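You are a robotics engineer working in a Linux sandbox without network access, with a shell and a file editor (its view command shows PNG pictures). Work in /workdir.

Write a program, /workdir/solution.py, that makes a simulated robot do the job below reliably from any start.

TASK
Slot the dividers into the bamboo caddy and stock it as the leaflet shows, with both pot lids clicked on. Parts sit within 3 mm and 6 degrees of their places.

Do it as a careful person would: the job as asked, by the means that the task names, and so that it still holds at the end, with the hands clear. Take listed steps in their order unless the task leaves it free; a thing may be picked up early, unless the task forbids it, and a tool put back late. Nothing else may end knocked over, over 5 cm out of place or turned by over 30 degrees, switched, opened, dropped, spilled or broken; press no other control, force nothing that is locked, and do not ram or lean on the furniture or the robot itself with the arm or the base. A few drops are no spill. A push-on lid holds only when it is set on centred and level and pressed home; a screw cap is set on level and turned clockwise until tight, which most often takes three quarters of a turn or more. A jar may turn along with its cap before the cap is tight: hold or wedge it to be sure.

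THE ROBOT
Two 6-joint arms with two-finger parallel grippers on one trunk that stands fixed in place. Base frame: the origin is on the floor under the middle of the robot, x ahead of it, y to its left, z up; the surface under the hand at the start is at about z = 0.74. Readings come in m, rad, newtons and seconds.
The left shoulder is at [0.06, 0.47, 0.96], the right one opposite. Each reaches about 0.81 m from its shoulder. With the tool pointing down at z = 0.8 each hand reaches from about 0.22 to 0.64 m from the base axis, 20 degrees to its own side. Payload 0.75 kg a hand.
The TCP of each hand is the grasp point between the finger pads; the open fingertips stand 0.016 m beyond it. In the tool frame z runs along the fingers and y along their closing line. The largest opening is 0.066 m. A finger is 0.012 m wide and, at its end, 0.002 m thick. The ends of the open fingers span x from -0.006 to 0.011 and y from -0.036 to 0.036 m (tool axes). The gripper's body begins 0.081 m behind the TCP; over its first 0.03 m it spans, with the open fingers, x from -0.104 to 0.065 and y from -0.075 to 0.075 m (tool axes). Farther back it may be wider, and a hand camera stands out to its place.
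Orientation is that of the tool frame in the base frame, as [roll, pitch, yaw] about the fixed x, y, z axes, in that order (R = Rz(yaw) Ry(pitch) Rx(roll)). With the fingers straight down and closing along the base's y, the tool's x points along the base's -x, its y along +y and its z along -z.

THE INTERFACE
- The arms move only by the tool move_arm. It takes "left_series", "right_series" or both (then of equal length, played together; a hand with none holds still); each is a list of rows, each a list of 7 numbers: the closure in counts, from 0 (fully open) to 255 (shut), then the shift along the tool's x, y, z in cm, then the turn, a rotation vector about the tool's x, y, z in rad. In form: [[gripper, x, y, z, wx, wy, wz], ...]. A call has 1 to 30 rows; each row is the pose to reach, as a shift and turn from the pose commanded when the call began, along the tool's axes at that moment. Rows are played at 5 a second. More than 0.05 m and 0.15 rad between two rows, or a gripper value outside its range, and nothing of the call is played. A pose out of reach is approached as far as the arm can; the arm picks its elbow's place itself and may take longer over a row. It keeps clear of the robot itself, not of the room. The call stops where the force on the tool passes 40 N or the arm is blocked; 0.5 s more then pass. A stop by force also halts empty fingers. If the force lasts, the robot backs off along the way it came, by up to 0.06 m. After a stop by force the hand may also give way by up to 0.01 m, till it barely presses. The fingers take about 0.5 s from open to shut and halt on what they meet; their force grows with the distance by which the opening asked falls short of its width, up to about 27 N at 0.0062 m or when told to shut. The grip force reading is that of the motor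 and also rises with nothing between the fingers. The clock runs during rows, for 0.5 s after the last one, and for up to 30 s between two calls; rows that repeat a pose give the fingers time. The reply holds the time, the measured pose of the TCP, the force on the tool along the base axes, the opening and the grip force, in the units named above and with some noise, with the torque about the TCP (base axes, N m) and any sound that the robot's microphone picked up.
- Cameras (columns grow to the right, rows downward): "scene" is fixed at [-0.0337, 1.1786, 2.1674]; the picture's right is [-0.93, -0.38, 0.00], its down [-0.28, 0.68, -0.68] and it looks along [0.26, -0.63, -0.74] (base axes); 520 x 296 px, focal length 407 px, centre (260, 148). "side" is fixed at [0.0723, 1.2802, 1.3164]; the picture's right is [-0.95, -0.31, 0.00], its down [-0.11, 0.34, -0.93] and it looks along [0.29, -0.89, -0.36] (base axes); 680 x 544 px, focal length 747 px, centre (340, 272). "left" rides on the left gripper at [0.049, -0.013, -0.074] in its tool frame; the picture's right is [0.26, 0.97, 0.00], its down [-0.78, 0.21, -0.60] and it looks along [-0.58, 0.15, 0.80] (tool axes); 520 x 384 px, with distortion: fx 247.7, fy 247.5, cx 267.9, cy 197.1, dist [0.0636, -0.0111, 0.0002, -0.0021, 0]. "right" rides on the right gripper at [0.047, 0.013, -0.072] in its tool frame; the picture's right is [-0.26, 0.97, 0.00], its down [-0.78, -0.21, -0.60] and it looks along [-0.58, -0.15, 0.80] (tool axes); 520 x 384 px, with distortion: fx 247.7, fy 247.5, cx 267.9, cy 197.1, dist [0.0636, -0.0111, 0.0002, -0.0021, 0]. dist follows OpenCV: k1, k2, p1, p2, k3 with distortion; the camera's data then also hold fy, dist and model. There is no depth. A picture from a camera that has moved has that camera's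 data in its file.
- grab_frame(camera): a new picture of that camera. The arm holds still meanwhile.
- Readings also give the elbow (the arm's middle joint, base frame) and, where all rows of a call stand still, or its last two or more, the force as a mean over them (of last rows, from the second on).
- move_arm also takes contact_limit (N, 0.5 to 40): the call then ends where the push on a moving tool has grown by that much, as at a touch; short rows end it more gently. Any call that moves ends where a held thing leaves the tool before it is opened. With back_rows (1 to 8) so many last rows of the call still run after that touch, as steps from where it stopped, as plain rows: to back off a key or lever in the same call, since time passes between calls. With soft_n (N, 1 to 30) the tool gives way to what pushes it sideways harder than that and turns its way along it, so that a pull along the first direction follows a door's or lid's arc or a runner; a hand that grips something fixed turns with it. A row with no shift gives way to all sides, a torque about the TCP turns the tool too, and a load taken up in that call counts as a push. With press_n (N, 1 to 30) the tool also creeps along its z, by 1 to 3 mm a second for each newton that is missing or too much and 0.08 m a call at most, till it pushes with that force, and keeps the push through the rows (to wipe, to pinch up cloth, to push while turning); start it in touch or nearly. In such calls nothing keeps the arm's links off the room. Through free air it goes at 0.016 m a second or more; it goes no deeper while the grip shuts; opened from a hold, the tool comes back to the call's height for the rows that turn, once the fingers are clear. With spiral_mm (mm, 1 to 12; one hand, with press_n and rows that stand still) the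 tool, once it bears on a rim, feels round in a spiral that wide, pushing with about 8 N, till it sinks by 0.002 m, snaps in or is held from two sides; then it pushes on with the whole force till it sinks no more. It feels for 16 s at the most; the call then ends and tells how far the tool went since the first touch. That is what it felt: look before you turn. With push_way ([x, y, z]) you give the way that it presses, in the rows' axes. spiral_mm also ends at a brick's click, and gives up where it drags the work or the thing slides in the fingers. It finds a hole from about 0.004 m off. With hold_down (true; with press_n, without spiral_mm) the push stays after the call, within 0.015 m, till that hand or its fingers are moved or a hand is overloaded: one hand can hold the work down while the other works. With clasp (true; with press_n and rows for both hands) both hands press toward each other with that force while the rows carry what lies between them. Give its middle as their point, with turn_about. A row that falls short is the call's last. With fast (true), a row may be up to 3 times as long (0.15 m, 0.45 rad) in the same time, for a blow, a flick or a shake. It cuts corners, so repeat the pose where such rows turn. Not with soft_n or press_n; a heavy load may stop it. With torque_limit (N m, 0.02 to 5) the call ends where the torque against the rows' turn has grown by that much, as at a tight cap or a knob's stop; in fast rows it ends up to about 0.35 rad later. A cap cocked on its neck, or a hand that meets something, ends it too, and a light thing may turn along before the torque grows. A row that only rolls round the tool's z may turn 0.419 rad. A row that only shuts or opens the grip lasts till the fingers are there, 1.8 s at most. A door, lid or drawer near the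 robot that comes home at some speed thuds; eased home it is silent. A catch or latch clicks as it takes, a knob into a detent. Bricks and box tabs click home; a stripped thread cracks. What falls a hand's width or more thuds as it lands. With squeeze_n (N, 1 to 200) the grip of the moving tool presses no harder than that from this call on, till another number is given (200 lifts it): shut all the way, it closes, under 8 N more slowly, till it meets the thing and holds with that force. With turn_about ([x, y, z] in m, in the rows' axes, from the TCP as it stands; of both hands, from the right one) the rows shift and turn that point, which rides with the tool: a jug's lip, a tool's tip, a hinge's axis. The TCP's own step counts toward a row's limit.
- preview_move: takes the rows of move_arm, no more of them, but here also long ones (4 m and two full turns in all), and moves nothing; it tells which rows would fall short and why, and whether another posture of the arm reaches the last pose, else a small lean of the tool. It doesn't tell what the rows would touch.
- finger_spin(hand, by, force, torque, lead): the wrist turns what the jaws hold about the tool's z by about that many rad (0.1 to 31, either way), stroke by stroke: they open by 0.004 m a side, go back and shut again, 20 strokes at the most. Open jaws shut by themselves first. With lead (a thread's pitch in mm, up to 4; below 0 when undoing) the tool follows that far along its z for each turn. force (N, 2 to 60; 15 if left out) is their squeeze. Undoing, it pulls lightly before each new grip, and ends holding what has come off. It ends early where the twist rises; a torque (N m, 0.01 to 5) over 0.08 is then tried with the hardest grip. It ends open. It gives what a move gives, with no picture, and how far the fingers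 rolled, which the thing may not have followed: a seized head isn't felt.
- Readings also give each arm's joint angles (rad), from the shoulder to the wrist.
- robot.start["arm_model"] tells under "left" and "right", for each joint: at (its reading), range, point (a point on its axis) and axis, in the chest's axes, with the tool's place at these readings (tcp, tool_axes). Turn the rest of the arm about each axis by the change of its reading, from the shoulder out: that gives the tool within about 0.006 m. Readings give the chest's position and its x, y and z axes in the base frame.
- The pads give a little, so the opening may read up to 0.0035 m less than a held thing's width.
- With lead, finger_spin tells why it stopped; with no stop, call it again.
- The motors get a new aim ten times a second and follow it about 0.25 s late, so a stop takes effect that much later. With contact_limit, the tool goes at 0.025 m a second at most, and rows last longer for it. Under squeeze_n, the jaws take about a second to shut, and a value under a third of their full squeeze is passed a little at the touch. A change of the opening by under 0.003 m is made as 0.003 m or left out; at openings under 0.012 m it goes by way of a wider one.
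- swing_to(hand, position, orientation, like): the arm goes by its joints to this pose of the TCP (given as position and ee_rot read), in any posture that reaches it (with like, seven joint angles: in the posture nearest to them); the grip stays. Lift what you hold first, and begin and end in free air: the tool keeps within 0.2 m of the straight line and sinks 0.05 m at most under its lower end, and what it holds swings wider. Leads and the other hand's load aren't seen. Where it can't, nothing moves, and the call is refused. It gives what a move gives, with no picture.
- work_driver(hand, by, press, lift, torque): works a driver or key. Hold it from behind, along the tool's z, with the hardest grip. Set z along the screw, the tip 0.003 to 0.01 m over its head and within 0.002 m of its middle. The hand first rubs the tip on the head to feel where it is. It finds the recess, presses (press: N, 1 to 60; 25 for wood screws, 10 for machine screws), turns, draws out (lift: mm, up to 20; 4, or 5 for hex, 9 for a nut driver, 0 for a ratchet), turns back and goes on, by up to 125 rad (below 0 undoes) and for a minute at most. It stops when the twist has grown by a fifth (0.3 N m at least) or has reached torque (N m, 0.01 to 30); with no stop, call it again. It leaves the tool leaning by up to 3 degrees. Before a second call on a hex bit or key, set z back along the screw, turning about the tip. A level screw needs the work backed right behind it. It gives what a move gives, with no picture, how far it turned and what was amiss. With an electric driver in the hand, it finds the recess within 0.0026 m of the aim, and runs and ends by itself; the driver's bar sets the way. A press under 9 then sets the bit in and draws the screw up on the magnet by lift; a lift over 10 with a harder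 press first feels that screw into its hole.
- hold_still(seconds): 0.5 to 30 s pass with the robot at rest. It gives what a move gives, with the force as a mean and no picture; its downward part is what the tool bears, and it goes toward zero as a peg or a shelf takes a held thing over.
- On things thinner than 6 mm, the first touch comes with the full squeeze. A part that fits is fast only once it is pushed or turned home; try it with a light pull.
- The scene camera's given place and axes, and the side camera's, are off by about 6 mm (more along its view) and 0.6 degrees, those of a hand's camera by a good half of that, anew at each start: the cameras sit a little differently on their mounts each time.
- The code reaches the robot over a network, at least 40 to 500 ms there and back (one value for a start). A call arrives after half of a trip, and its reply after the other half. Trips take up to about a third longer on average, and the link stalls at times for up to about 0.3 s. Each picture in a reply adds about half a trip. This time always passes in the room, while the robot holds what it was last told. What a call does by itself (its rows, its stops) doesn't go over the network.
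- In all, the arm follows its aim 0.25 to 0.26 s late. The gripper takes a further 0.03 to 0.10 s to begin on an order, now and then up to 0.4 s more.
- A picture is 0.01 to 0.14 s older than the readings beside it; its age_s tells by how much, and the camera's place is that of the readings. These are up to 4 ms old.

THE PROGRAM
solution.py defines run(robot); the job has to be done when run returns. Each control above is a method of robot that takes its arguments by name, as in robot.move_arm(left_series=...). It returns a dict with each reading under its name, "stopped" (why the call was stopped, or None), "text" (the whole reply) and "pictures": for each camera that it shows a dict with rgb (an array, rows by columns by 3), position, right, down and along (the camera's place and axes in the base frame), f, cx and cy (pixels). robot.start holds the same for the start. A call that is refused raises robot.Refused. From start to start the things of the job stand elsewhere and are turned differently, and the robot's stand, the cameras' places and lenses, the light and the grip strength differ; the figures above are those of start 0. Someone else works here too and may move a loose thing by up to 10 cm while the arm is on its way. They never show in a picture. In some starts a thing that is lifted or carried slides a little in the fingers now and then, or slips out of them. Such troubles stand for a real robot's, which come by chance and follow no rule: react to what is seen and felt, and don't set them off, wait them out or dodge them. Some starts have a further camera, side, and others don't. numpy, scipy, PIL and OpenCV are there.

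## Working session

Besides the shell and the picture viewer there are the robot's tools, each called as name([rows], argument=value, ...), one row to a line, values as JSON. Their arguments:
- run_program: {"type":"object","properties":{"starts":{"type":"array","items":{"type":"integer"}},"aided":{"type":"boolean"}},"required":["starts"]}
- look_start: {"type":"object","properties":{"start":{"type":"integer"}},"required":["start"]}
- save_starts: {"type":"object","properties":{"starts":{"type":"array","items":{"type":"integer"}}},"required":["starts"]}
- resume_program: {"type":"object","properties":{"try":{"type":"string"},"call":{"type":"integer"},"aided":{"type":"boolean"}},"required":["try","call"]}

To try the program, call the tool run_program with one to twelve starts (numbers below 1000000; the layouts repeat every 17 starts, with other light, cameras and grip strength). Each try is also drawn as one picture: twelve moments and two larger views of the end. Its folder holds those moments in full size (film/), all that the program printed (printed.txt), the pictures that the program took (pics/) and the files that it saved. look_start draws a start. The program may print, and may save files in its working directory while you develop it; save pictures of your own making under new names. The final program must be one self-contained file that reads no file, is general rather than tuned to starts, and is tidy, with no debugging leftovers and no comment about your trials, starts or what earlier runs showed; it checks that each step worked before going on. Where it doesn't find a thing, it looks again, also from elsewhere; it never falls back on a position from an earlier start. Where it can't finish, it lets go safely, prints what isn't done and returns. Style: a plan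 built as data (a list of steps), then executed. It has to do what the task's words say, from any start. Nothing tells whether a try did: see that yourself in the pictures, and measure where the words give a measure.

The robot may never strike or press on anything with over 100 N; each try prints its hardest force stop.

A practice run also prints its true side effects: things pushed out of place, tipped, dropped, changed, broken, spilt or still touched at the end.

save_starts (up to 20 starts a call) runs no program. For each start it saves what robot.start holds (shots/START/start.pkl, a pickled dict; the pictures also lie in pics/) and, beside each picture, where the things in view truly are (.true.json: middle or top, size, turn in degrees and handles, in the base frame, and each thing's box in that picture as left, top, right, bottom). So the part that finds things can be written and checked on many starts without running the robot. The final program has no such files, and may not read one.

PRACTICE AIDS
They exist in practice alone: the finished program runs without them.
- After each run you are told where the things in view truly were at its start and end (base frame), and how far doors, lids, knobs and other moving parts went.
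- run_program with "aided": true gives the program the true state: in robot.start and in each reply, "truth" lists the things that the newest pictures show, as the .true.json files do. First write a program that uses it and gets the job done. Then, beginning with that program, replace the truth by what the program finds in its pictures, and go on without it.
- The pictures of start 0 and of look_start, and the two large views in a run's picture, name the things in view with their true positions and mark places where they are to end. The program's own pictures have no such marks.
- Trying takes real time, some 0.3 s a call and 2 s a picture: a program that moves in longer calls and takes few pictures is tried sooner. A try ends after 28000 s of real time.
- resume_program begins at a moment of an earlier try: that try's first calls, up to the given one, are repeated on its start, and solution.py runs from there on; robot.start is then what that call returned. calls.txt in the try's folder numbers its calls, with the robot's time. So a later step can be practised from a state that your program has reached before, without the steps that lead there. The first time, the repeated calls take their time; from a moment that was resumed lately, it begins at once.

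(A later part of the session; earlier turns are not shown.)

View /workdir/pics/side0.png

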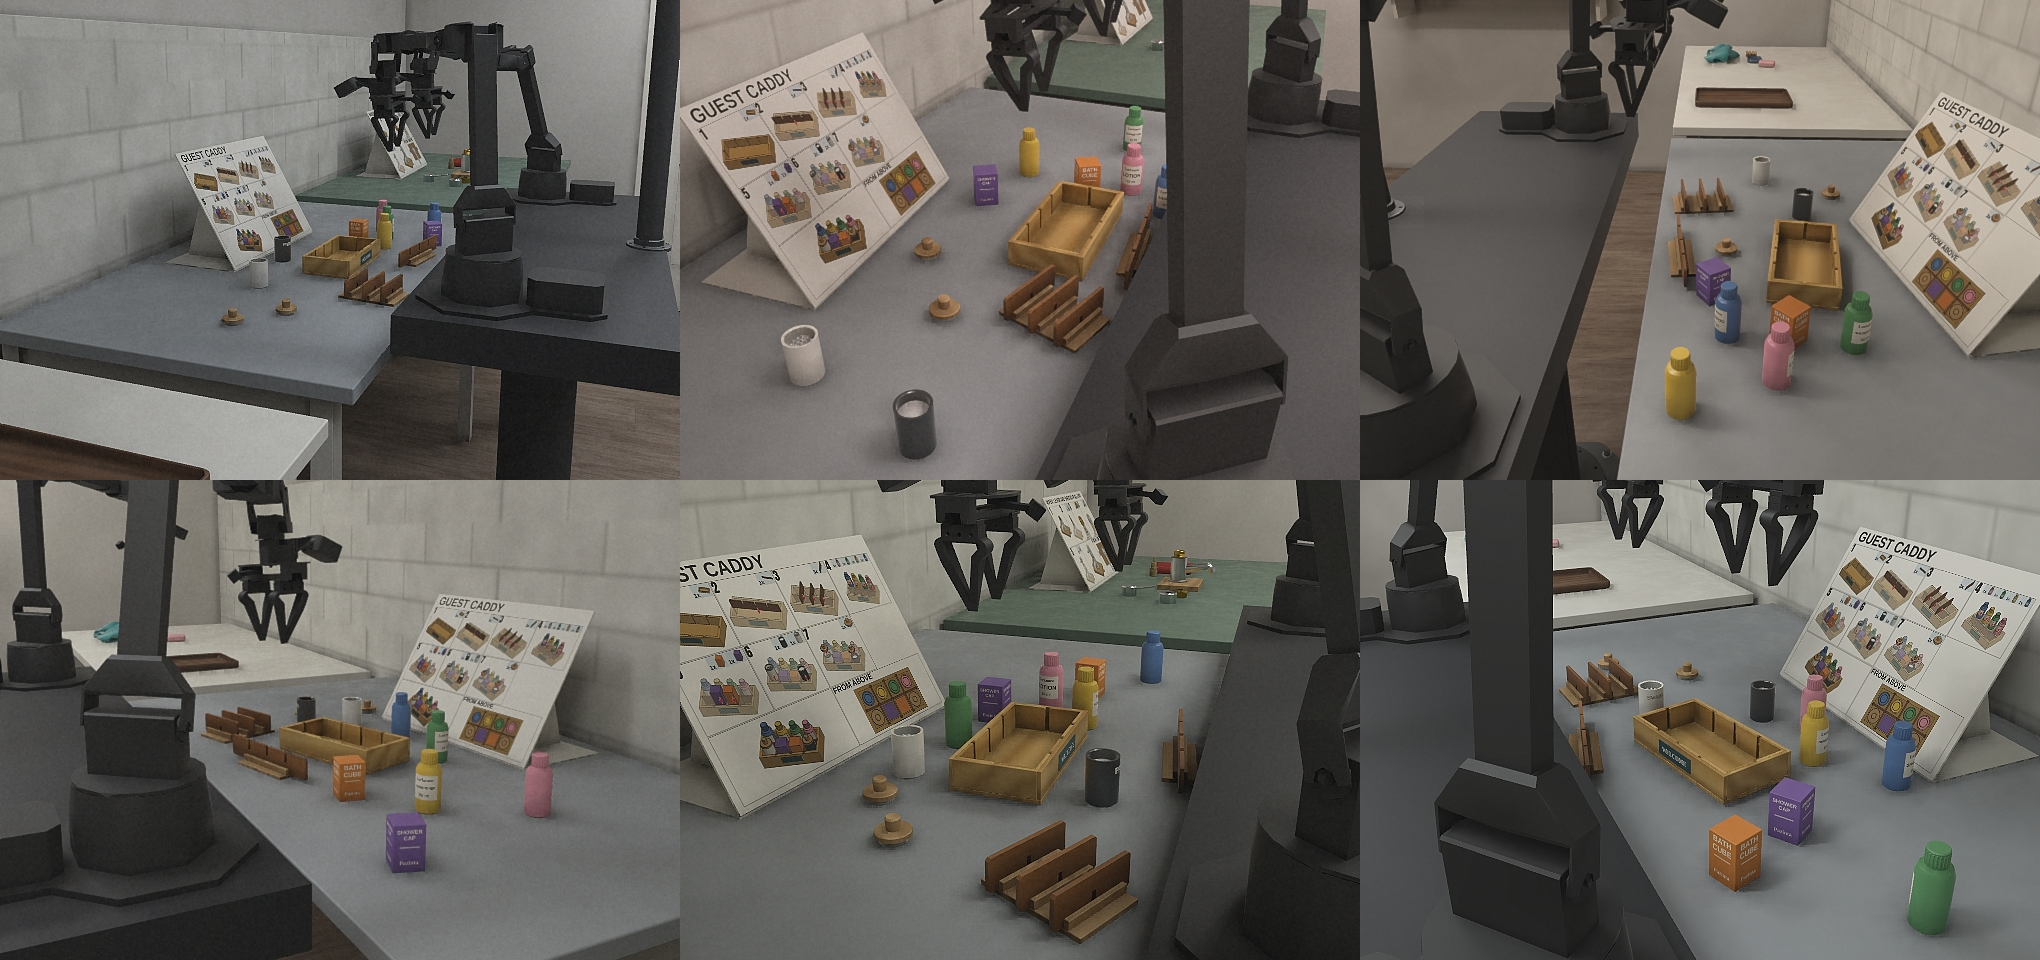

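View /workdir/pics/side1.png

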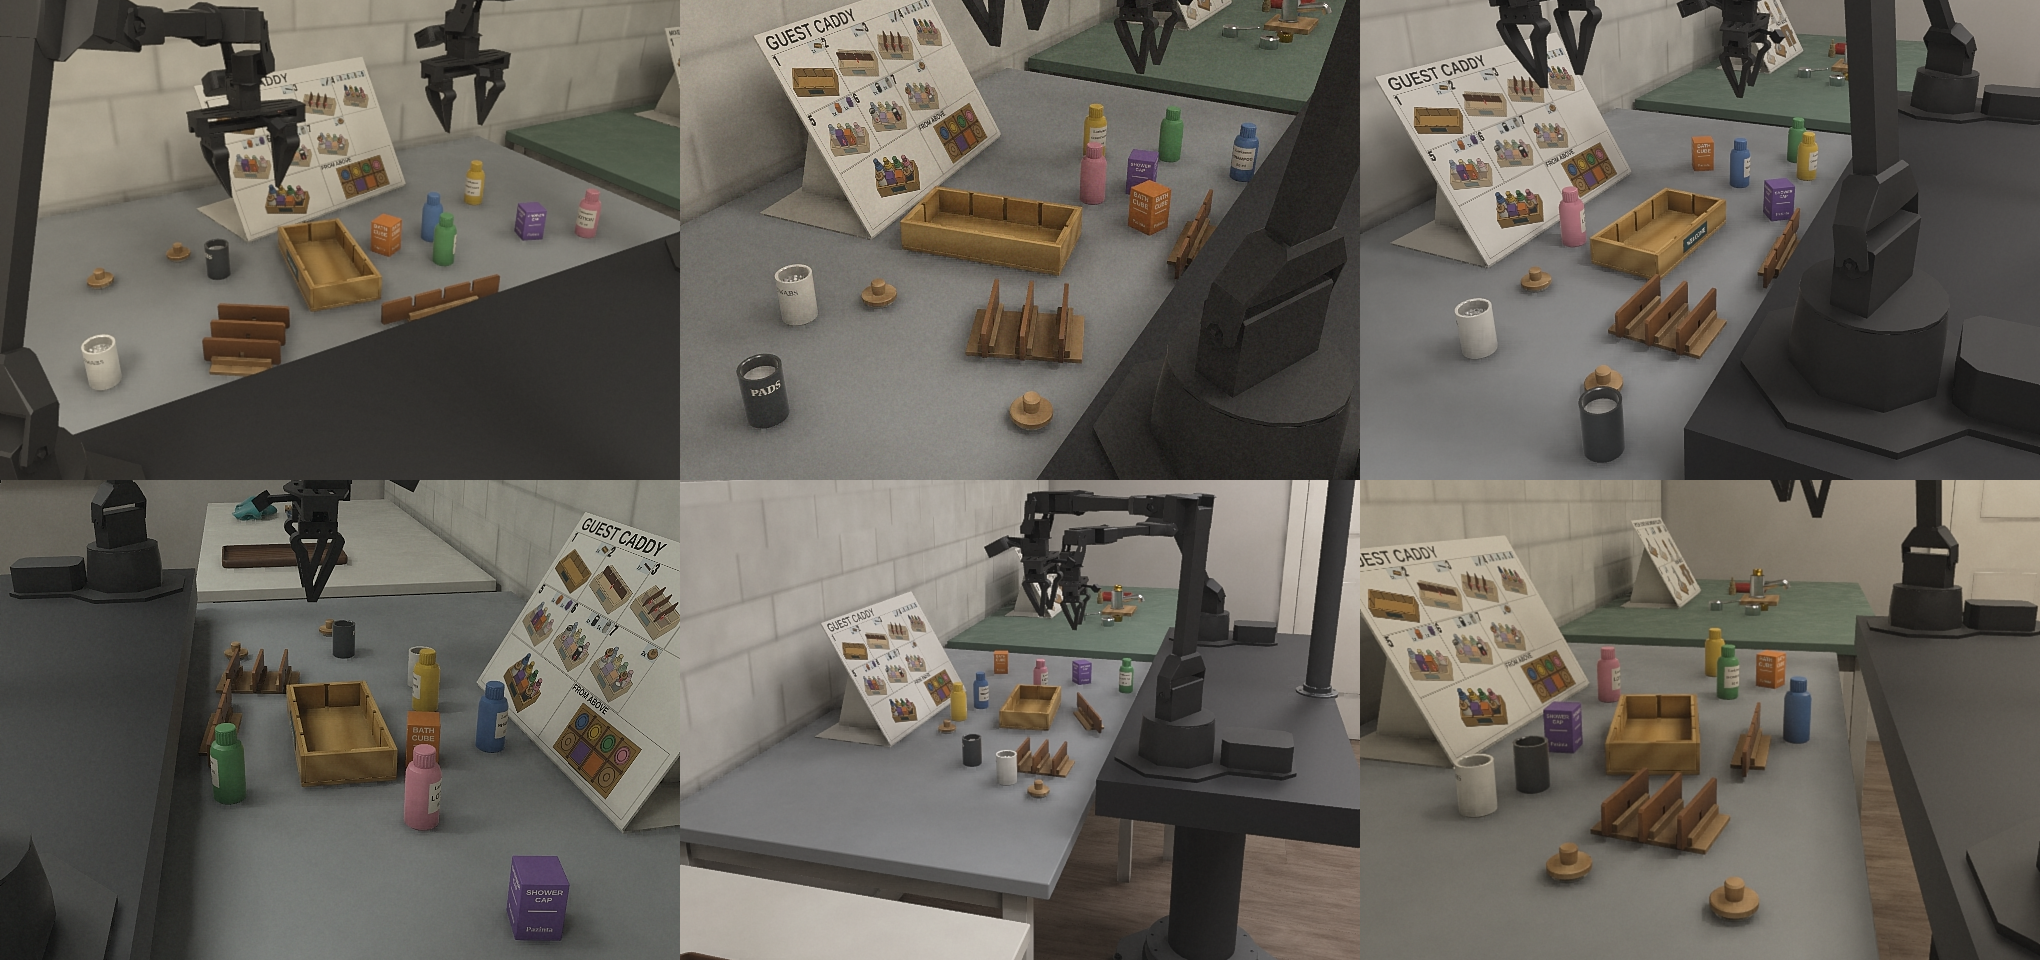

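View /workdir/pics/side2.png

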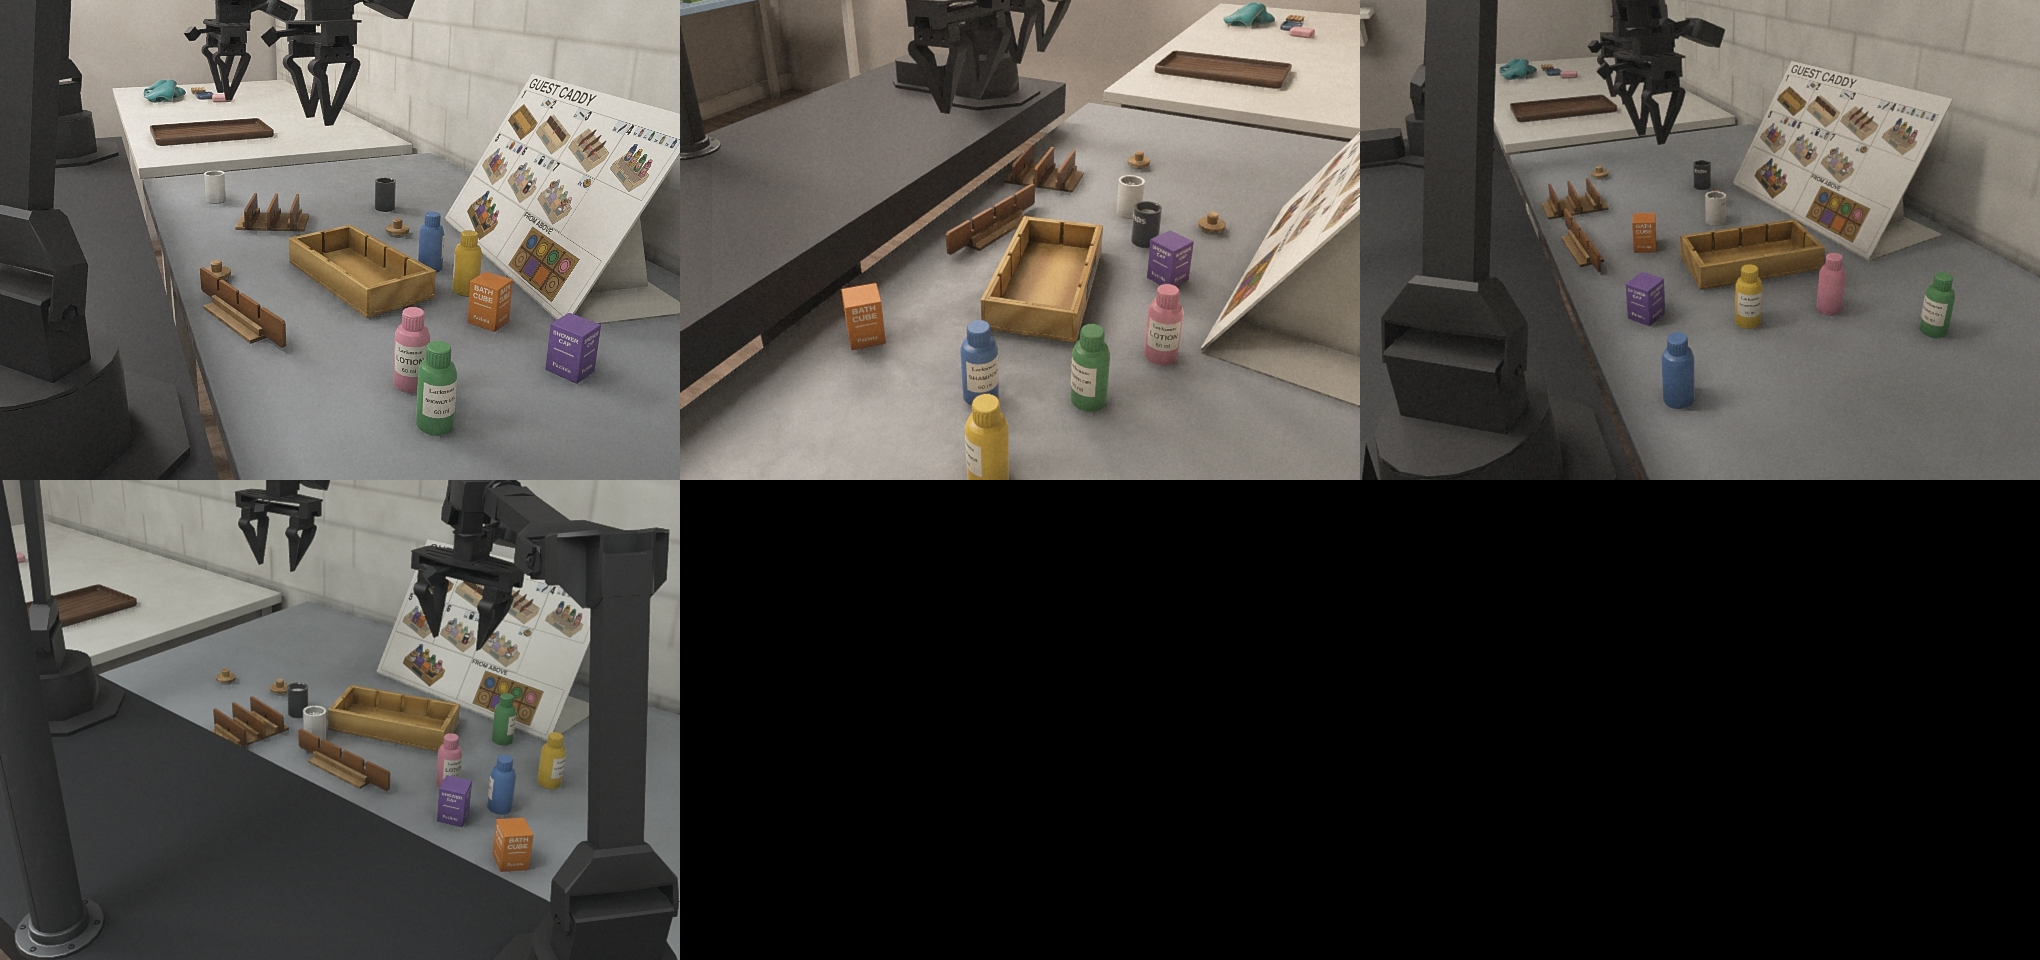

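```bash
cd /workdir; mkdir -p dev; cat > dev/common.py <<'E'
import json,glob,pickle
import numpy as np
def truth(s):
    T={}
    for f in sorted(glob.glob(f'/workdir/shots/{s}/pics/*.true.json')):
        for t in json.load(open(f))['things']:
            T[(t['name'],tuple(t['centre']))]=t
    return [T[k] for k in sorted(T)]
def start(s):
    return pickle.load(open(f'/workdir/shots/{s}/start.pkl','rb'))
E
python3 -c "
import sys; sys.path.insert(0,'dev')
from common import *
import cv2
tiles=[]
col={'mini shampoo':(255,100,0),'mini conditioner':(0,200,220),'mini shower gel':(0,180,0),'mini lotion':(180,100,255),'swab pot':(170,170,170),'cotton pad pot':(0,0,0),'shower cap box':(160,0,120),'bath cube box':(0,120,255),'pot lid':(60,120,180)}
for s in range(17):
    im=np.full((320,500,3),255,np.uint8)
    P=lambda x,y:(int(250-y*400),int(310-x*380*400/380))
    for t in truth(s):
        c=t['centre'];a=np.radians(t['yaw']);sx,sy=t['size'][0]/2,t['size'][1]/2
        u=np.array([np.cos(a),np.sin(a)]);v=np.array([-u[1],u[0]])
        pts=np.array([P(*(c[:2]+i*sx*u+j*sy*v)) for i,j in((1,1),(1,-1),(-1,-1),(-1,1))])
        n=t['name']
        if n in col and 'box' not in n: cv2.circle(im,P(*c[:2]),8,col[n],-1)
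        else: cv2.polylines(im,[pts],True,col.get(n,(0,60,120)),1 if n not in col else 3)
        if 'caddy' in n: cv2.line(im,P(*c[:2]),P(*(c[:2]-sy*v)),(0,0,255),2)
    for y in(.47,-.47):
        cv2.circle(im,P(.06,y),4,(0,0,0),-1); cv2.circle(im,P(.06,y),int(.65*400),(200,200,200),1)
    cv2.putText(im,str(s),(5,20),0,.7,(0,0,0),2); cv2.rectangle(im,(0,0),(499,319),(0,0,0),1)
    tiles.append(im)
while len(tiles)<20: tiles.append(tiles[0]*0+255)
cv2.imwrite('pics/lay.png',np.vstack([np.hstack(tiles[i:i+4]) for i in range(0,20,4)]))
im=cv2.imread('shots/5/pics/000_side.png')
cv2.imwrite('pics/a.png',cv2.resize(im[100:410,0:300],None,fx=4,fy=4,interpolation=cv2.INTER_CUBIC))
"
```

```text
(no output)
```

View /workdir/pics/lay.png

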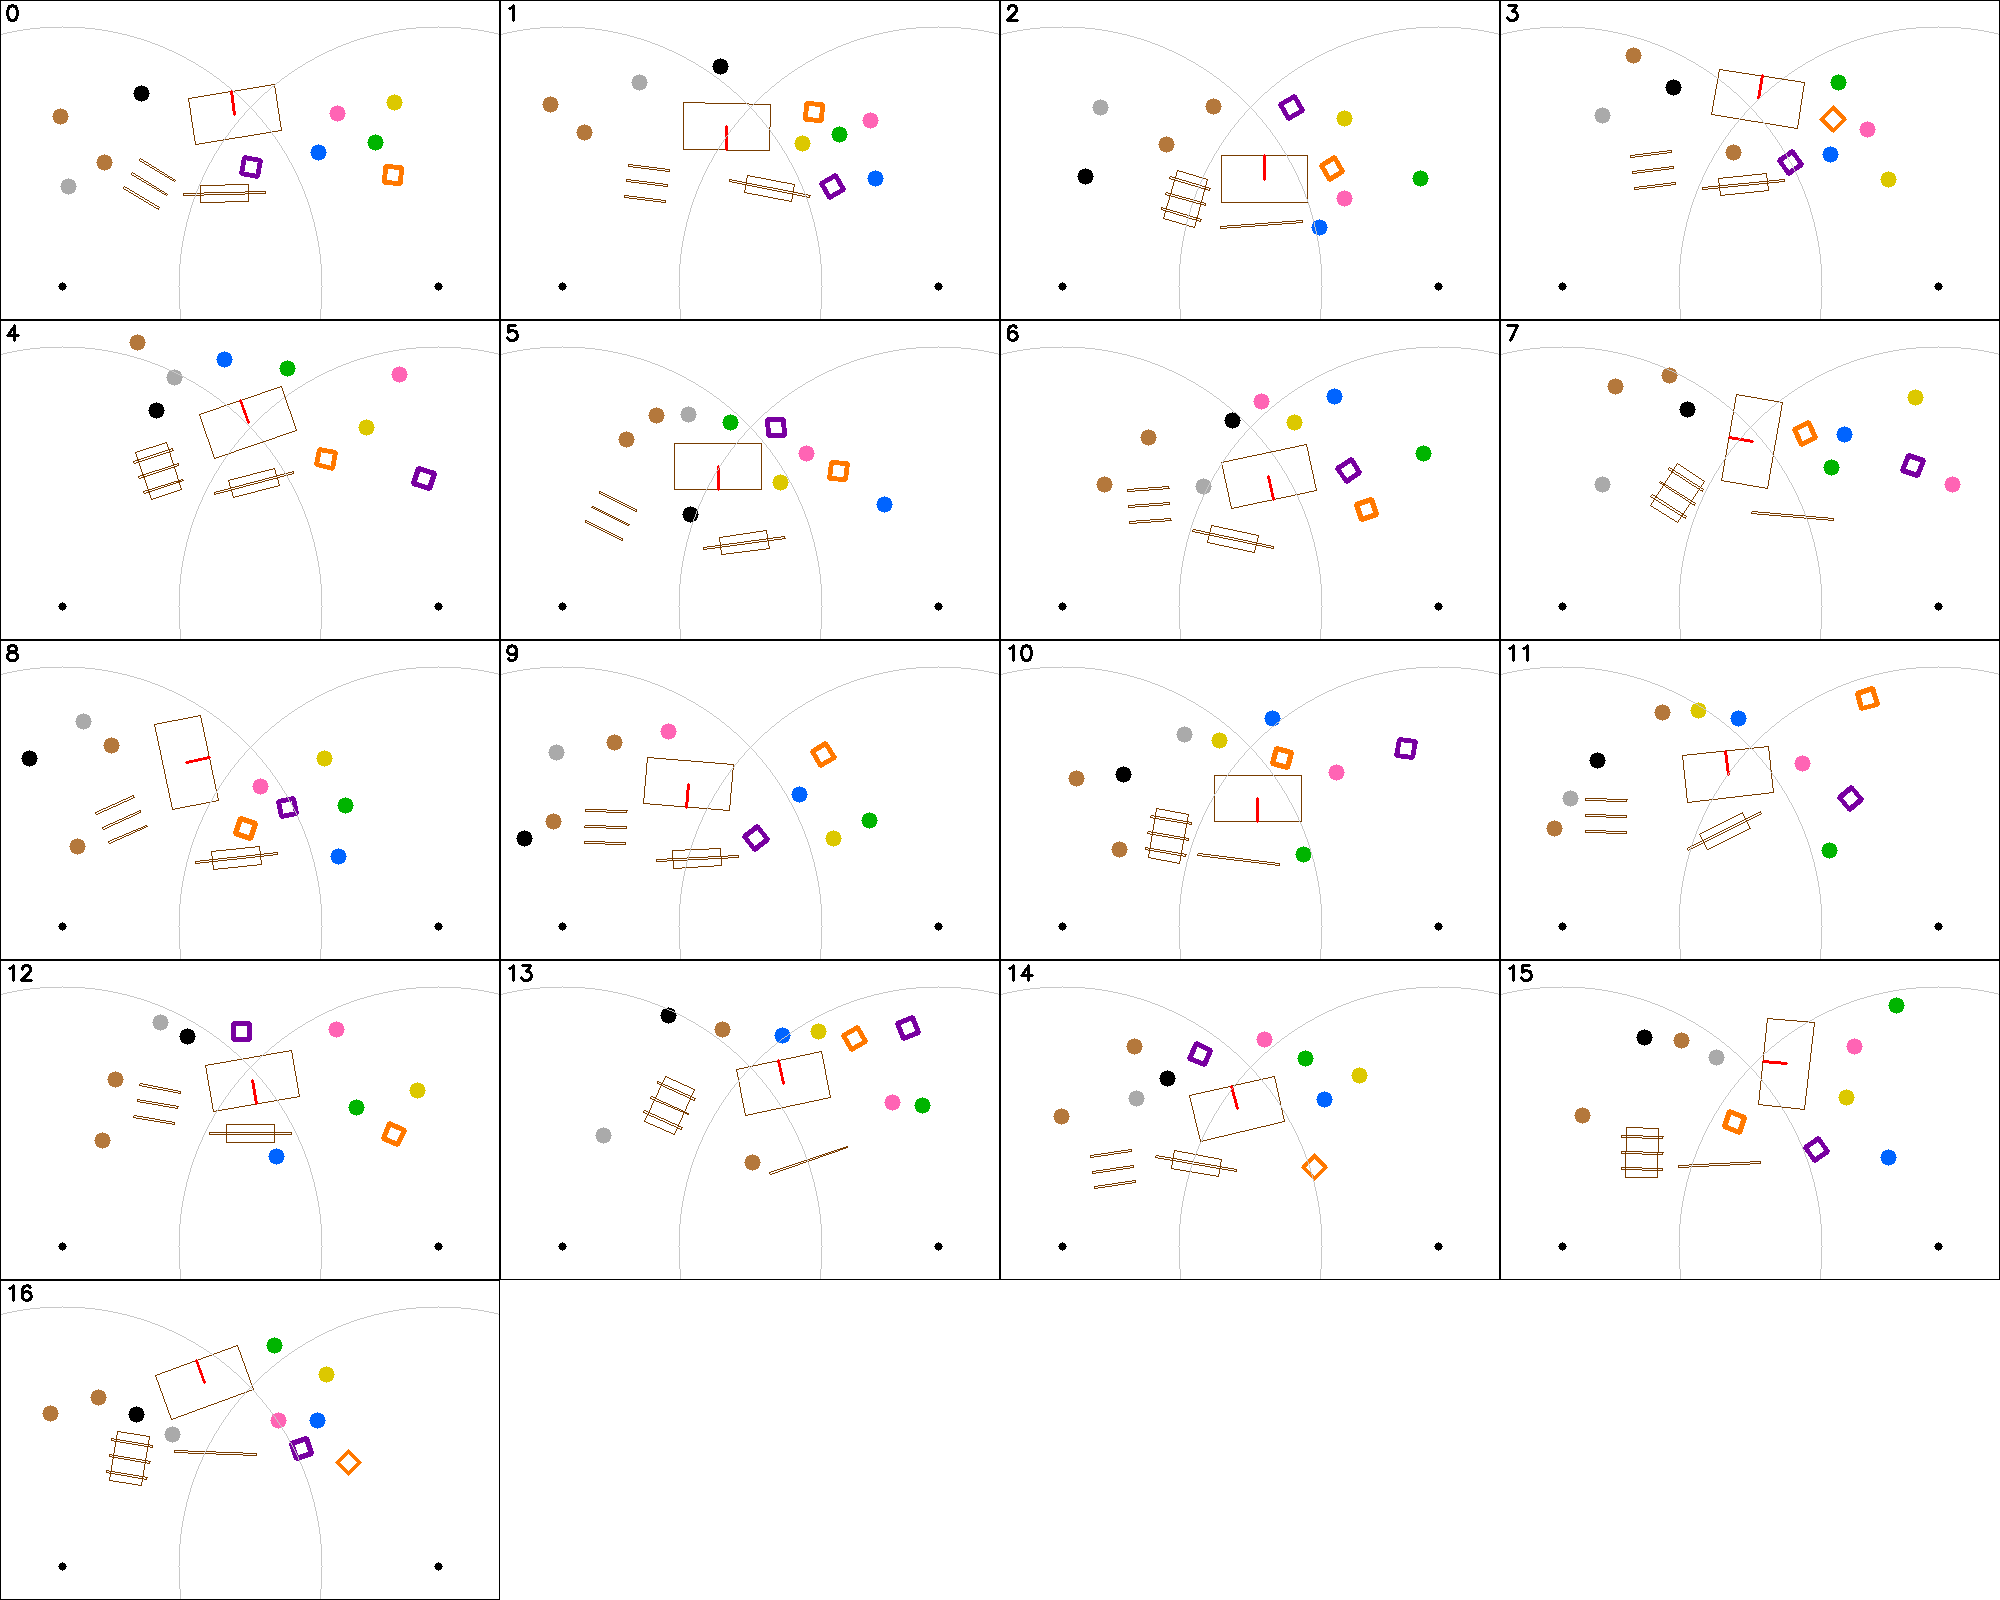

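View /workdir/pics/a.png

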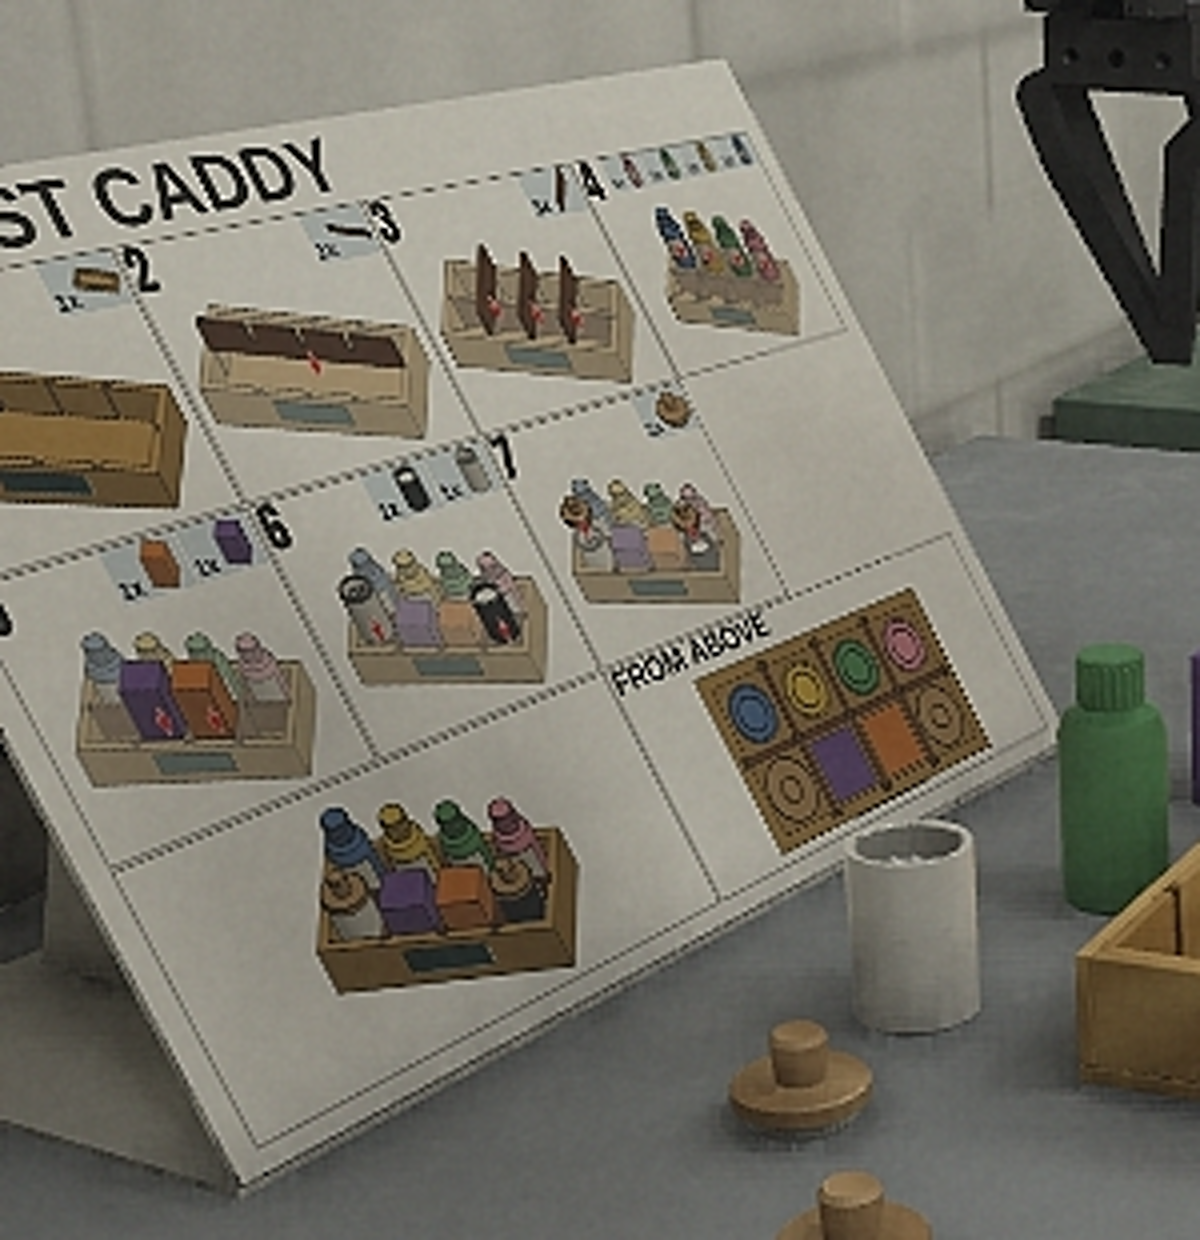

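```bash
cd /workdir; cat > dev/kin.py <<'E'
import numpy as np
from scipy.spatial.transform import Rotation as Rot
def rv(v): return Rot.from_rotvec(v).as_matrix()
def T_(R,p):
    T=np.eye(4);T[:3,:3]=R;T[:3,3]=p;return T
def pose_of(r,h): return T_(Rot.from_euler('xyz',r[h+'_ee_rot']).as_matrix(),r[h+'_position'])
class Chain:
    def __init__(s,start,h):
        m=start['arm_model'][h]; k=[0,1,3,4,5,6]
        s.at=np.array(m['at'])[k]; s.rng=np.array(m['range'])[k]
        s.pt=np.array(m['point'])[k]+np.array([0,0,.96]); s.ax=np.array(m['axis'])[k]
        s.ax/=np.linalg.norm(s.ax,axis=1)[:,None]
        s.T0=T_(Rot.from_matrix(np.array(m['tool_axes']).T).as_matrix(),np.array(m['tcp'])+[0,0,.96])
    def fk(s,q):
        T=np.eye(4)
        for i in range(6):
            R=rv(s.ax[i]*(q[i]-s.at[i])); T=T@T_(R,s.pt[i]-R@s.pt[i])
        return T@s.T0
def fk_nom(q,h):
    sg=1 if h=='left' else -1
    T=T_(rv([0,0,-sg*q[0]]),[.06,.47*sg,.96])@T_(rv([0,q[1],0]),[0,0,0])@T_(rv([0,q[2]-np.pi/2,0]),[.05955,0,.3])
    T=T@T_(rv([-sg*q[3],0,0]),[.3,0,0])@T_(rv([0,q[4],0]),[0,0,0])@T_(rv([-sg*q[5],0,0]),[.1997,0,0])
    return T@T_(np.array([[0,0,1],[0,1,0],[-1,0,0.]]),[0,0,0])
E
python3 -c "
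import sys; sys.path.insert(0,'dev')
from common import *; from kin import *
np.set_printoptions(precision=4,suppress=True)
for s in (0,4,9):
  d=start(s)
  for h in('left','right'):
    c=Chain(d,h)
    for q in (c.at,np.array([.3,.9,.7,.5,1.,-1.])):
        E=np.linalg.inv(fk_nom(q,h))@c.fk(q); print(s,h,E[:3,3]*1000,Rot.from_matrix(E[:3,:3]).as_rotvec())
    p=d['pictures'][h]; C=T_(np.array([p['right'],p['down'],p['along']]).T,p['position'])
    E=np.linalg.inv(c.T0)@C; print('  cam',E[:3,3],E[:3,:3].T.ravel(),p['f'],p['cx'],p['cy'],p['dist'])
"
cat > solution.py <<'E'
import numpy as np, pickle, time
from scipy.spatial.transform import Rotation as Rot
def run(robot):
    def show(r):
        print(r['text']); print(list(r.keys()), list(r['pictures']))
    r=robot.move_arm(left_series=[[0,0,0,-3,0,0,0]])
    show(r)
    r=robot.move_arm(left_series=[[0,0,0,-3,0,0,0]], contact_limit=10)
    show(r)
    r=robot.grab_frame(camera='left'); show(r)
    r=robot.hold_still(seconds=0.5); show(r)
    r=robot.preview_move(left_series=[[0,-50,0,0,0,0,0]]); show(r)
    r=robot.swing_to(hand='left',position=[0.5,0.1,1.0],orientation=[3.14,0.6,3.14]); show(r)
    r=robot.grab_frame(camera='left'); show(r)
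    r=robot.move_arm(left_series=[[0,0,0,0,0,0,0]]); show(r)
    r=robot.move_arm(left_series=[[255,0,0,0,0,0,0]]); show(r)
    r=robot.grab_frame(camera='left'); show(r)
    print(r.get('truth'))
    print([a for a in dir(robot) if not a.startswith('_')])
E
```

```text
0 left [-0.0427  0.0533  0.017 ] [ 0.     -0.0007 -0.0008]
0 left [0.0691 0.0627 0.0253] [-0.     -0.0008 -0.0008]
  cam [ 0.0486 -0.0124 -0.0742] [ 0.2549  0.967   0.0005 -0.776   0.2049 -0.5966 -0.5768  0.1517  0.8026] 247.7 267.9 197.1 [ 0.0636 -0.0111  0.0002 -0.0021  0.    ]
0 right [-0.0869 -0.0357  0.0284] [-0.     -0.0008  0.0008]
0 right [-0.1293 -0.0501 -0.0186] [ 0.     -0.0007  0.0008]
  cam [ 0.0482  0.0123 -0.0716] [-0.2574  0.9663  0.0005 -0.7755 -0.2063 -0.5966 -0.5765 -0.1539  0.8025] 247.7 267.9 197.1 [ 0.0636 -0.0111  0.0002 -0.0021  0.    ]
4 left [-0.1082  0.0482  0.0348] [ 0.     -0.0007 -0.0009]
4 left [-0.0827  0.0775  0.0524] [ 0.     -0.0007 -0.0009]
  cam [ 0.0488 -0.0127 -0.0742] [ 0.2566  0.9665  0.0018 -0.7752  0.2069 -0.5969 -0.5773  0.1517  0.8022] 247.7 267.9 197.1 [ 0.0636 -0.0111  0.0002 -0.0021  0.    ]
4 right [-0.0253  0.0323  0.1049] [ 0.0002 -0.0008  0.0008]
4 right [-0.0291  0.0471  0.1648] [-0.0001 -0.0007  0.0008]
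  cam [ 0.0491  0.0124 -0.0731] [-0.2556  0.9668  0.0014 -0.7754 -0.2041 -0.5975 -0.5774 -0.1538  0.8019] 247.7 267.9 197.1 [ 0.0636 -0.0111  0.0002 -0.0021  0.    ]
9 left [-0.064  -0.0215 -0.0073] [-0.     -0.0008 -0.0007]
9 left [-0.0623  0.0137 -0.0297] [-0.     -0.0008 -0.0007]
  cam [ 0.0486 -0.0127 -0.0743] [ 0.2557  0.9667 -0.0019 -0.7749  0.2038 -0.5983 -0.5781  0.1544  0.8012] 247.7 267.9 197.1 [ 0.0636 -0.0111  0.0002 -0.0021  0.    ]
9 right [-0.1367 -0.0722  0.0244] [ 0.     -0.0009  0.0008]
9 right [-0.1586  0.002   0.002 ] [ 0.0001 -0.0008  0.0008]
  cam [ 0.0484  0.0124 -0.0718] [-0.2561  0.9666 -0.0025 -0.7748 -0.2067 -0.5976 -0.5782 -0.1511  0.8018] 247.7 267.9 197.1 [ 0.0636 -0.0111  0.0002 -0.0021  0.    ]
```

run_program(starts=[0], aided=true)

```text
start 0: the program ran to its end; ended at 9 s after 10 calls; force stops 0; side effects: none; picture: runs/002_start0/film.png
truly, at the start (base frame, m): bamboo caddy middle [0.489, 0.038, 0.762], turned 99.0 degrees; long divider middle [0.291, 0.063, 0.764], turned -89.0 degrees; short divider middle [0.28, 0.272, 0.764], turned -121.0 degrees; short divider middle [0.314, 0.251, 0.764], turned -121.0 degrees; short divider middle [0.349, 0.231, 0.764], turned -121.0 degrees; mini shampoo middle [0.395, -0.171, 0.785], turned 46.0 degrees; mini conditioner middle [0.519, -0.362, 0.785], turned 123.0 degrees; mini shower gel middle [0.42, -0.313, 0.785], turned -63.0 degrees; mini lotion middle [0.492, -0.219, 0.785], turned 17.0 degrees; swab pot middle [0.308, 0.453, 0.769], turned 145.0 degrees; cotton pad pot middle [0.542, 0.272, 0.769], turned -177.0 degrees; shower cap box middle [0.357, -0.003, 0.77], turned -101.0 degrees; bath cube box middle [0.337, -0.358, 0.77], turned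 175.0 degrees; pot lid middle [0.485, 0.474, 0.754], turned -179.0 degrees; pot lid middle [0.369, 0.365, 0.754], turned 98.0 degrees; slotted rest middle [0.291, 0.063, 0.748], turned -89.0 degrees
truly, at the end (base frame, m): bamboo caddy middle [0.489, 0.038, 0.762], turned 99.0 degrees; long divider middle [0.291, 0.063, 0.764], turned -89.0 degrees; short divider middle [0.28, 0.272, 0.764], turned -121.0 degrees; short divider middle [0.314, 0.251, 0.764], turned -121.0 degrees; short divider middle [0.349, 0.231, 0.764], turned -121.0 degrees; mini shampoo middle [0.395, -0.171, 0.785], turned 46.0 degrees; mini conditioner middle [0.519, -0.362, 0.785], turned 123.0 degrees; mini shower gel middle [0.42, -0.313, 0.785], turned -63.0 degrees; mini lotion middle [0.492, -0.219, 0.785], turned 17.0 degrees; swab pot middle [0.308, 0.453, 0.769], turned 145.0 degrees; cotton pad pot middle [0.542, 0.272, 0.769], turned -177.0 degrees; shower cap box middle [0.357, -0.003, 0.77], turned -101.0 degrees; bath cube box middle [0.337, -0.358, 0.77], turned 175.0 degrees; pot lid middle [0.485, 0.474, 0.754], turned -179.0 degrees; pot lid middle [0.369, 0.365, 0.754], turned 98.0 degrees; slotted rest middle [0.291, 0.063, 0.748], turned -89.0 degrees
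', 'right_elbow', "left joints allow a turn about the tool's z of", 'chest position', 'chest axes', 'truth', 'pictures'] []
taken
['stopped', 'text', 'taken', 'truth', 'pictures'] ['left']
[{'name': 'bamboo caddy', 'centre': [0.489, 0.038, 0.762], 'size': [0.217, 0.116, 0.044], 'yaw': 99.0, 'tilt': 0, 'foot_top_z': [0.74, 0.784]}, {'name': 'long divider', 'centre': [0.291, 0.063, 0.764], 'size': [0.205, 0.005, 0.036], 'yaw': -89.0, 'tilt': 0, 'foot_top_z': [0.746, 0.782]}, {'name': 'short divider', 'centre': [0.28, 0.272, 0.764], 'size': [0.103, 0.005, 0.036], 'yaw': -121.0, 'tilt': 0, 'foot_top_z': [0.746, 0.782]}, {'name': 'short divider', 'centre': [0.314, 0.251, 0.764], 'size': [0.103, 0.005, 0.036], 'yaw': -121.0, 'tilt': 0, 'foot_top_z': [0.746, 0.782]}, {'name': 'short divider', 'centre': [0.349, 0.231, 0.764], 'size': [0.103, 0.005, 0.036], 'yaw': -121.0, 'tilt': 0, 'foot_top_z': [0.746, 0.782]}, {'name': 'mini shampoo', 'centre': [0.395, -0.171, 0.785], 'size': [0.038, 0.038, 0.09], 'yaw': 46.0, 'tilt': 0, 'foot_top_z': [0.74, 0.83]}, {'name': 'mini conditioner', 'centre': [0.519, -0.362, 0.785], 'size': [0.038, 0.038, 0.09], 'yaw': 123.0, 'tilt': 0, 'foot_top_z': [0.74, 0.83]}, {'name': 'mini shower gel', 'centre': [0.42, -0.313, 0.785], 'size': [0.038, 0.038, 0.09], 'yaw': -63.0, 'tilt': 0, 'foot_top_z': [0.74, 0.83]}, {'name': 'mini lotion', 'centre': [0.492, -0.219, 0.785], 'size': [0.038, 0.038, 0.09], 'yaw': 17.0, 'tilt': 0, 'foot_top_z': [0.74, 0.83]}, {'name': 'swab pot', 'centre': [0.308, 0.453, 0.769], 'size': [0.04, 0.04, 0.058], 'yaw': 145.0, 'tilt': 0, 'foot_top_z': [0.74, 0.798]}, {'name': 'cotton pad pot', 'centre': [0.542, 0.272, 0.769], 'size': [0.04, 0.04, 0.058], 'yaw': -177.0, 'tilt': 0, 'foot_top_z': [0.74, 0.798]}, {'name': 'shower cap box',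 'centre': [0.357, -0.003, 0.77], 'size': [0.04, 0.04, 0.06], 'yaw': -101.0, 'tilt': 0, 'foot_top_z': [0.74, 0.8]}, {'name': 'bath cube box', 'centre': [0.337, -0.358, 0.77], 'size': [0.04, 0.04, 0.06], 'yaw': 175.0, 'tilt': 0, 'foot_top_z': [0.74, 0.8]}, {'name': 'pot lid', 'centre': [0.485, 0.474, 0.754], 'size': [0.041, 0.041, 0.028], 'yaw': -179.0, 'tilt': 0, 'foot_top_z': [0.74, 0.768]}, {'name': 'pot lid', 'centre': [0.369, 0.365, 0.754], 'size': [0.041, 0.041, 0.028], 'yaw': 98.0, 'tilt': 0, 'foot_top_z': [0.74, 0.768]}, {'name': 'slotted rest', 'centre': [0.291, 0.063, 0.748], 'size': [0.12, 0.044, 0.016], 'yaw': -89.0, 'tilt': 0, 'foot_top_z': [0.74, 0.756]}]
['Refused', 'start']
```

```bash
cd /workdir; ls runs/002_start0 runs/002_start0/*/; cat runs/002_start0/calls.txt; cut -c1-400 runs/002_start0/printed.txt | grep -v "^right\|^chest" | head -120
```

```text
runs/002_start0:
calls.txt
film
film.png
pics
printed.txt
solution.py

runs/002_start0/film/:
00_0s.png
01_0s.png
02_0s.png
03_6s.png
04_6s.png
05_6s.png
06_6s.png
07_6s.png
08_6s.png
09_9s.png
10_9s.png
11_9s.png

runs/002_start0/pics/:
000_left.json
000_left.png
000_right.json
000_right.png
000_scene.json
000_scene.png
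000_side.json
000_side.png
003_left.json
003_left.png
008_left.json
008_left.png
011_left.json
011_left.png
1 0.8 s move_arm
2 2.7 s move_arm
3 2.9 s grab_frame
4 4.2 s hold_still
5 4.4 s preview_move
6 6.0 s swing_to
7 6.1 s grab_frame
8 7.1 s move_arm
9 8.4 s move_arm
10 8.6 s grab_frame
time: 0.8
left_position: [0.3202, 0.152, 1.0406]
left_ee_rot: [3.128, -0.009, 3.14]
left_contact_force: [-4.0, 6.3, -6.3]
left_moment: [-0.33, -0.14, -0.03]
left_gripper_width: 0.066
left_finger_force: 0.1
left_joint angles: [0.887, 0.187, 0.0, 1.395, -0.002, 1.578, 0.885]
left_elbow: [0.132, 0.3811, 1.2441]
left joints allow a turn about the tool's z of: [3.84, -2.094]
['stopped', 'text', 'time', 'left_position', 'left_ee_rot', 'left_contact_force', 'left_moment', 'left_gripper_width', 'left_finger_force', 'left_joint angles', 'left_elbow', 'right_position', 'right_ee_rot', 'right_contact_force', 'right_moment', 'right_gripper_width', 'right_finger_force', 'right_joint angles', 'right_elbow', "left joints allow a turn about the tool's z of", 'chest position', 'c
time: 2.7
left_position: [0.3199, 0.1521, 1.074]
left_ee_rot: [3.133, -0.003, 3.14]
left_contact_force: [-7.6, 8.7, -8.3]
left_moment: [-0.38, -0.18, 0.0]
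left_gripper_width: 0.066
left_finger_force: 0.1
left_joint angles: [0.887, 0.187, 0.0, 1.285, -0.002, 1.681, 0.883]
left_elbow: [0.1322, 0.3822, 1.2438]
left joints allow a turn about the tool's z of: [3.84, -2.094]
['stopped', 'text', 'time', 'left_position', 'left_ee_rot', 'left_contact_force', 'left_moment', 'left_gripper_width', 'left_finger_force', 'left_joint angles', 'left_elbow', 'right_position', 'right_ee_rot', 'right_contact_force', 'right_moment', 'right_gripper_width', 'right_finger_force', 'right_joint angles', 'right_elbow', "left joints allow a turn about the tool's z of", 'chest position', 'c
taken
['stopped', 'text', 'taken', 'truth', 'pictures'] ['left']
time: 4.2
left_position: [0.3199, 0.1521, 1.0742]
left_ee_rot: [3.133, -0.003, 3.14]
left_contact_force: [-8.4, 9.6, -7.3]
left_mean force: [-7.94, 9.01, -8.1]
left_moment: [-0.38, -0.22, -0.01]
left_gripper_width: 0.066
left_finger_force: 0.2
left_joint angles: [0.887, 0.187, 0.0, 1.283, -0.002, 1.681, 0.883]
left_elbow: [0.1322, 0.3822, 1.2438]
['stopped', 'text', 'time', 'left_position', 'left_ee_rot', 'left_contact_force', 'left_mean force', 'left_moment', 'left_gripper_width', 'left_finger_force', 'left_joint angles', 'left_elbow', 'right_position', 'right_ee_rot', 'right_contact_force', 'right_mean force', 'right_moment', 'right_gripper_width', 'right_finger_force', 'right_joint angles', 'right_elbow', 'chest position', 'chest axes',
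left hand would fall short: row 1 (row 1: the arm is stretched; short by 0.357 m and 0.0 rad; no clear posture reaches the last pose from here)
['stopped', 'text', 'left hand would fall short', 'truth', 'pictures'] []
time: 6.0
left_position: [0.4955, 0.1018, 0.9914]
left_ee_rot: [3.119, 0.574, 3.126]
left_contact_force: [-11.8, 12.5, -2.4]
left_moment: [0.19, 0.33, 0.19]
left_gripper_width: 0.066
left_finger_force: 0.1
left_joint angles: [0.848, 0.503, 0.0, 1.187, -0.483, 1.11, 0.981]
left_elbow: [0.1901, 0.322, 1.194]
['stopped', 'text', 'time', 'left_position', 'left_ee_rot', 'left_contact_force', 'left_moment', 'left_gripper_width', 'left_finger_force', 'left_joint angles', 'left_elbow', 'right_position', 'right_ee_rot', 'right_contact_force', 'right_moment', 'right_gripper_width', 'right_finger_force', 'right_joint angles', 'right_elbow', 'chest position', 'chest axes', 'truth', 'pictures'] []
taken
['stopped', 'text', 'taken', 'truth', 'pictures'] ['left']
time: 7.1
left_position: [0.4962, 0.1014, 0.9914]
left_ee_rot: [3.121, 0.578, 3.126]
left_contact_force: [-11.8, 12.8, -2.0]
left_mean force: [-11.66, 12.53, -1.95]
left_moment: [0.22, 0.26, 0.15]
left_gripper_width: 0.066
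left_finger_force: 0.1
left_joint angles: [0.848, 0.504, 0.0, 1.185, -0.487, 1.107, 0.983]
left_elbow: [0.1901, 0.322, 1.194]
left joints allow a turn about the tool's z of: [4.014, -1.92]
['stopped', 'text', 'time', 'left_position', 'left_ee_rot', 'left_contact_force', 'left_mean force', 'left_moment', 'left_gripper_width', 'left_finger_force', 'left_joint angles', 'left_elbow', 'right_position', 'right_ee_rot', 'right_contact_force', 'right_mean force', 'right_moment', 'right_gripper_width', 'right_finger_force', 'right_joint angles', 'right_elbow', "left joints allow a turn about
time: 8.4
left_position: [0.4976, 0.1002, 0.9922]
left_ee_rot: [3.128, 0.585, 3.13]
left_contact_force: [-8.6, 10.9, -2.6]
left_mean force: [-8.6, 9.02, -0.82]
left_moment: [-0.03, -0.03, 0.0]
left_gripper_width: 0.0
left_finger_force: 21.4
left_joint angles: [0.848, 0.504, 0.0, 1.185, -0.49, 1.1, 0.988]
left_elbow: [0.1901, 0.322, 1.194]
left joints allow a turn about the tool's z of: [4.014, -1.92]
['stopped', 'text', 'time', 'left_position', 'left_ee_rot', 'left_contact_force', 'left_mean force', 'left_moment', 'left_gripper_width', 'left_finger_force', 'left_joint angles', 'left_elbow', 'right_position', 'right_ee_rot', 'right_contact_force', 'right_mean force', 'right_moment', 'right_gripper_width', 'right_finger_force', 'right_joint angles', 'right_elbow', "left joints allow a turn about
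taken
['stopped', 'text', 'taken', 'truth', 'pictures'] ['left']
[{'name': 'bamboo caddy', 'centre': [0.489, 0.038, 0.762], 'size': [0.217, 0.116, 0.044], 'yaw': 99.0, 'tilt': 0, 'foot_top_z': [0.74, 0.784]}, {'name': 'long divider', 'centre': [0.291, 0.063, 0.764], 'size': [0.205, 0.005, 0.036], 'yaw': -89.0, 'tilt': 0, 'foot_top_z': [0.746, 0.782]}, {'name': 'short divider', 'centre': [0.28, 0.272, 0.764], 'size': [0.103, 0.005, 0.036], 'yaw': -121.0, 'tilt':
['Refused', 'start']
```

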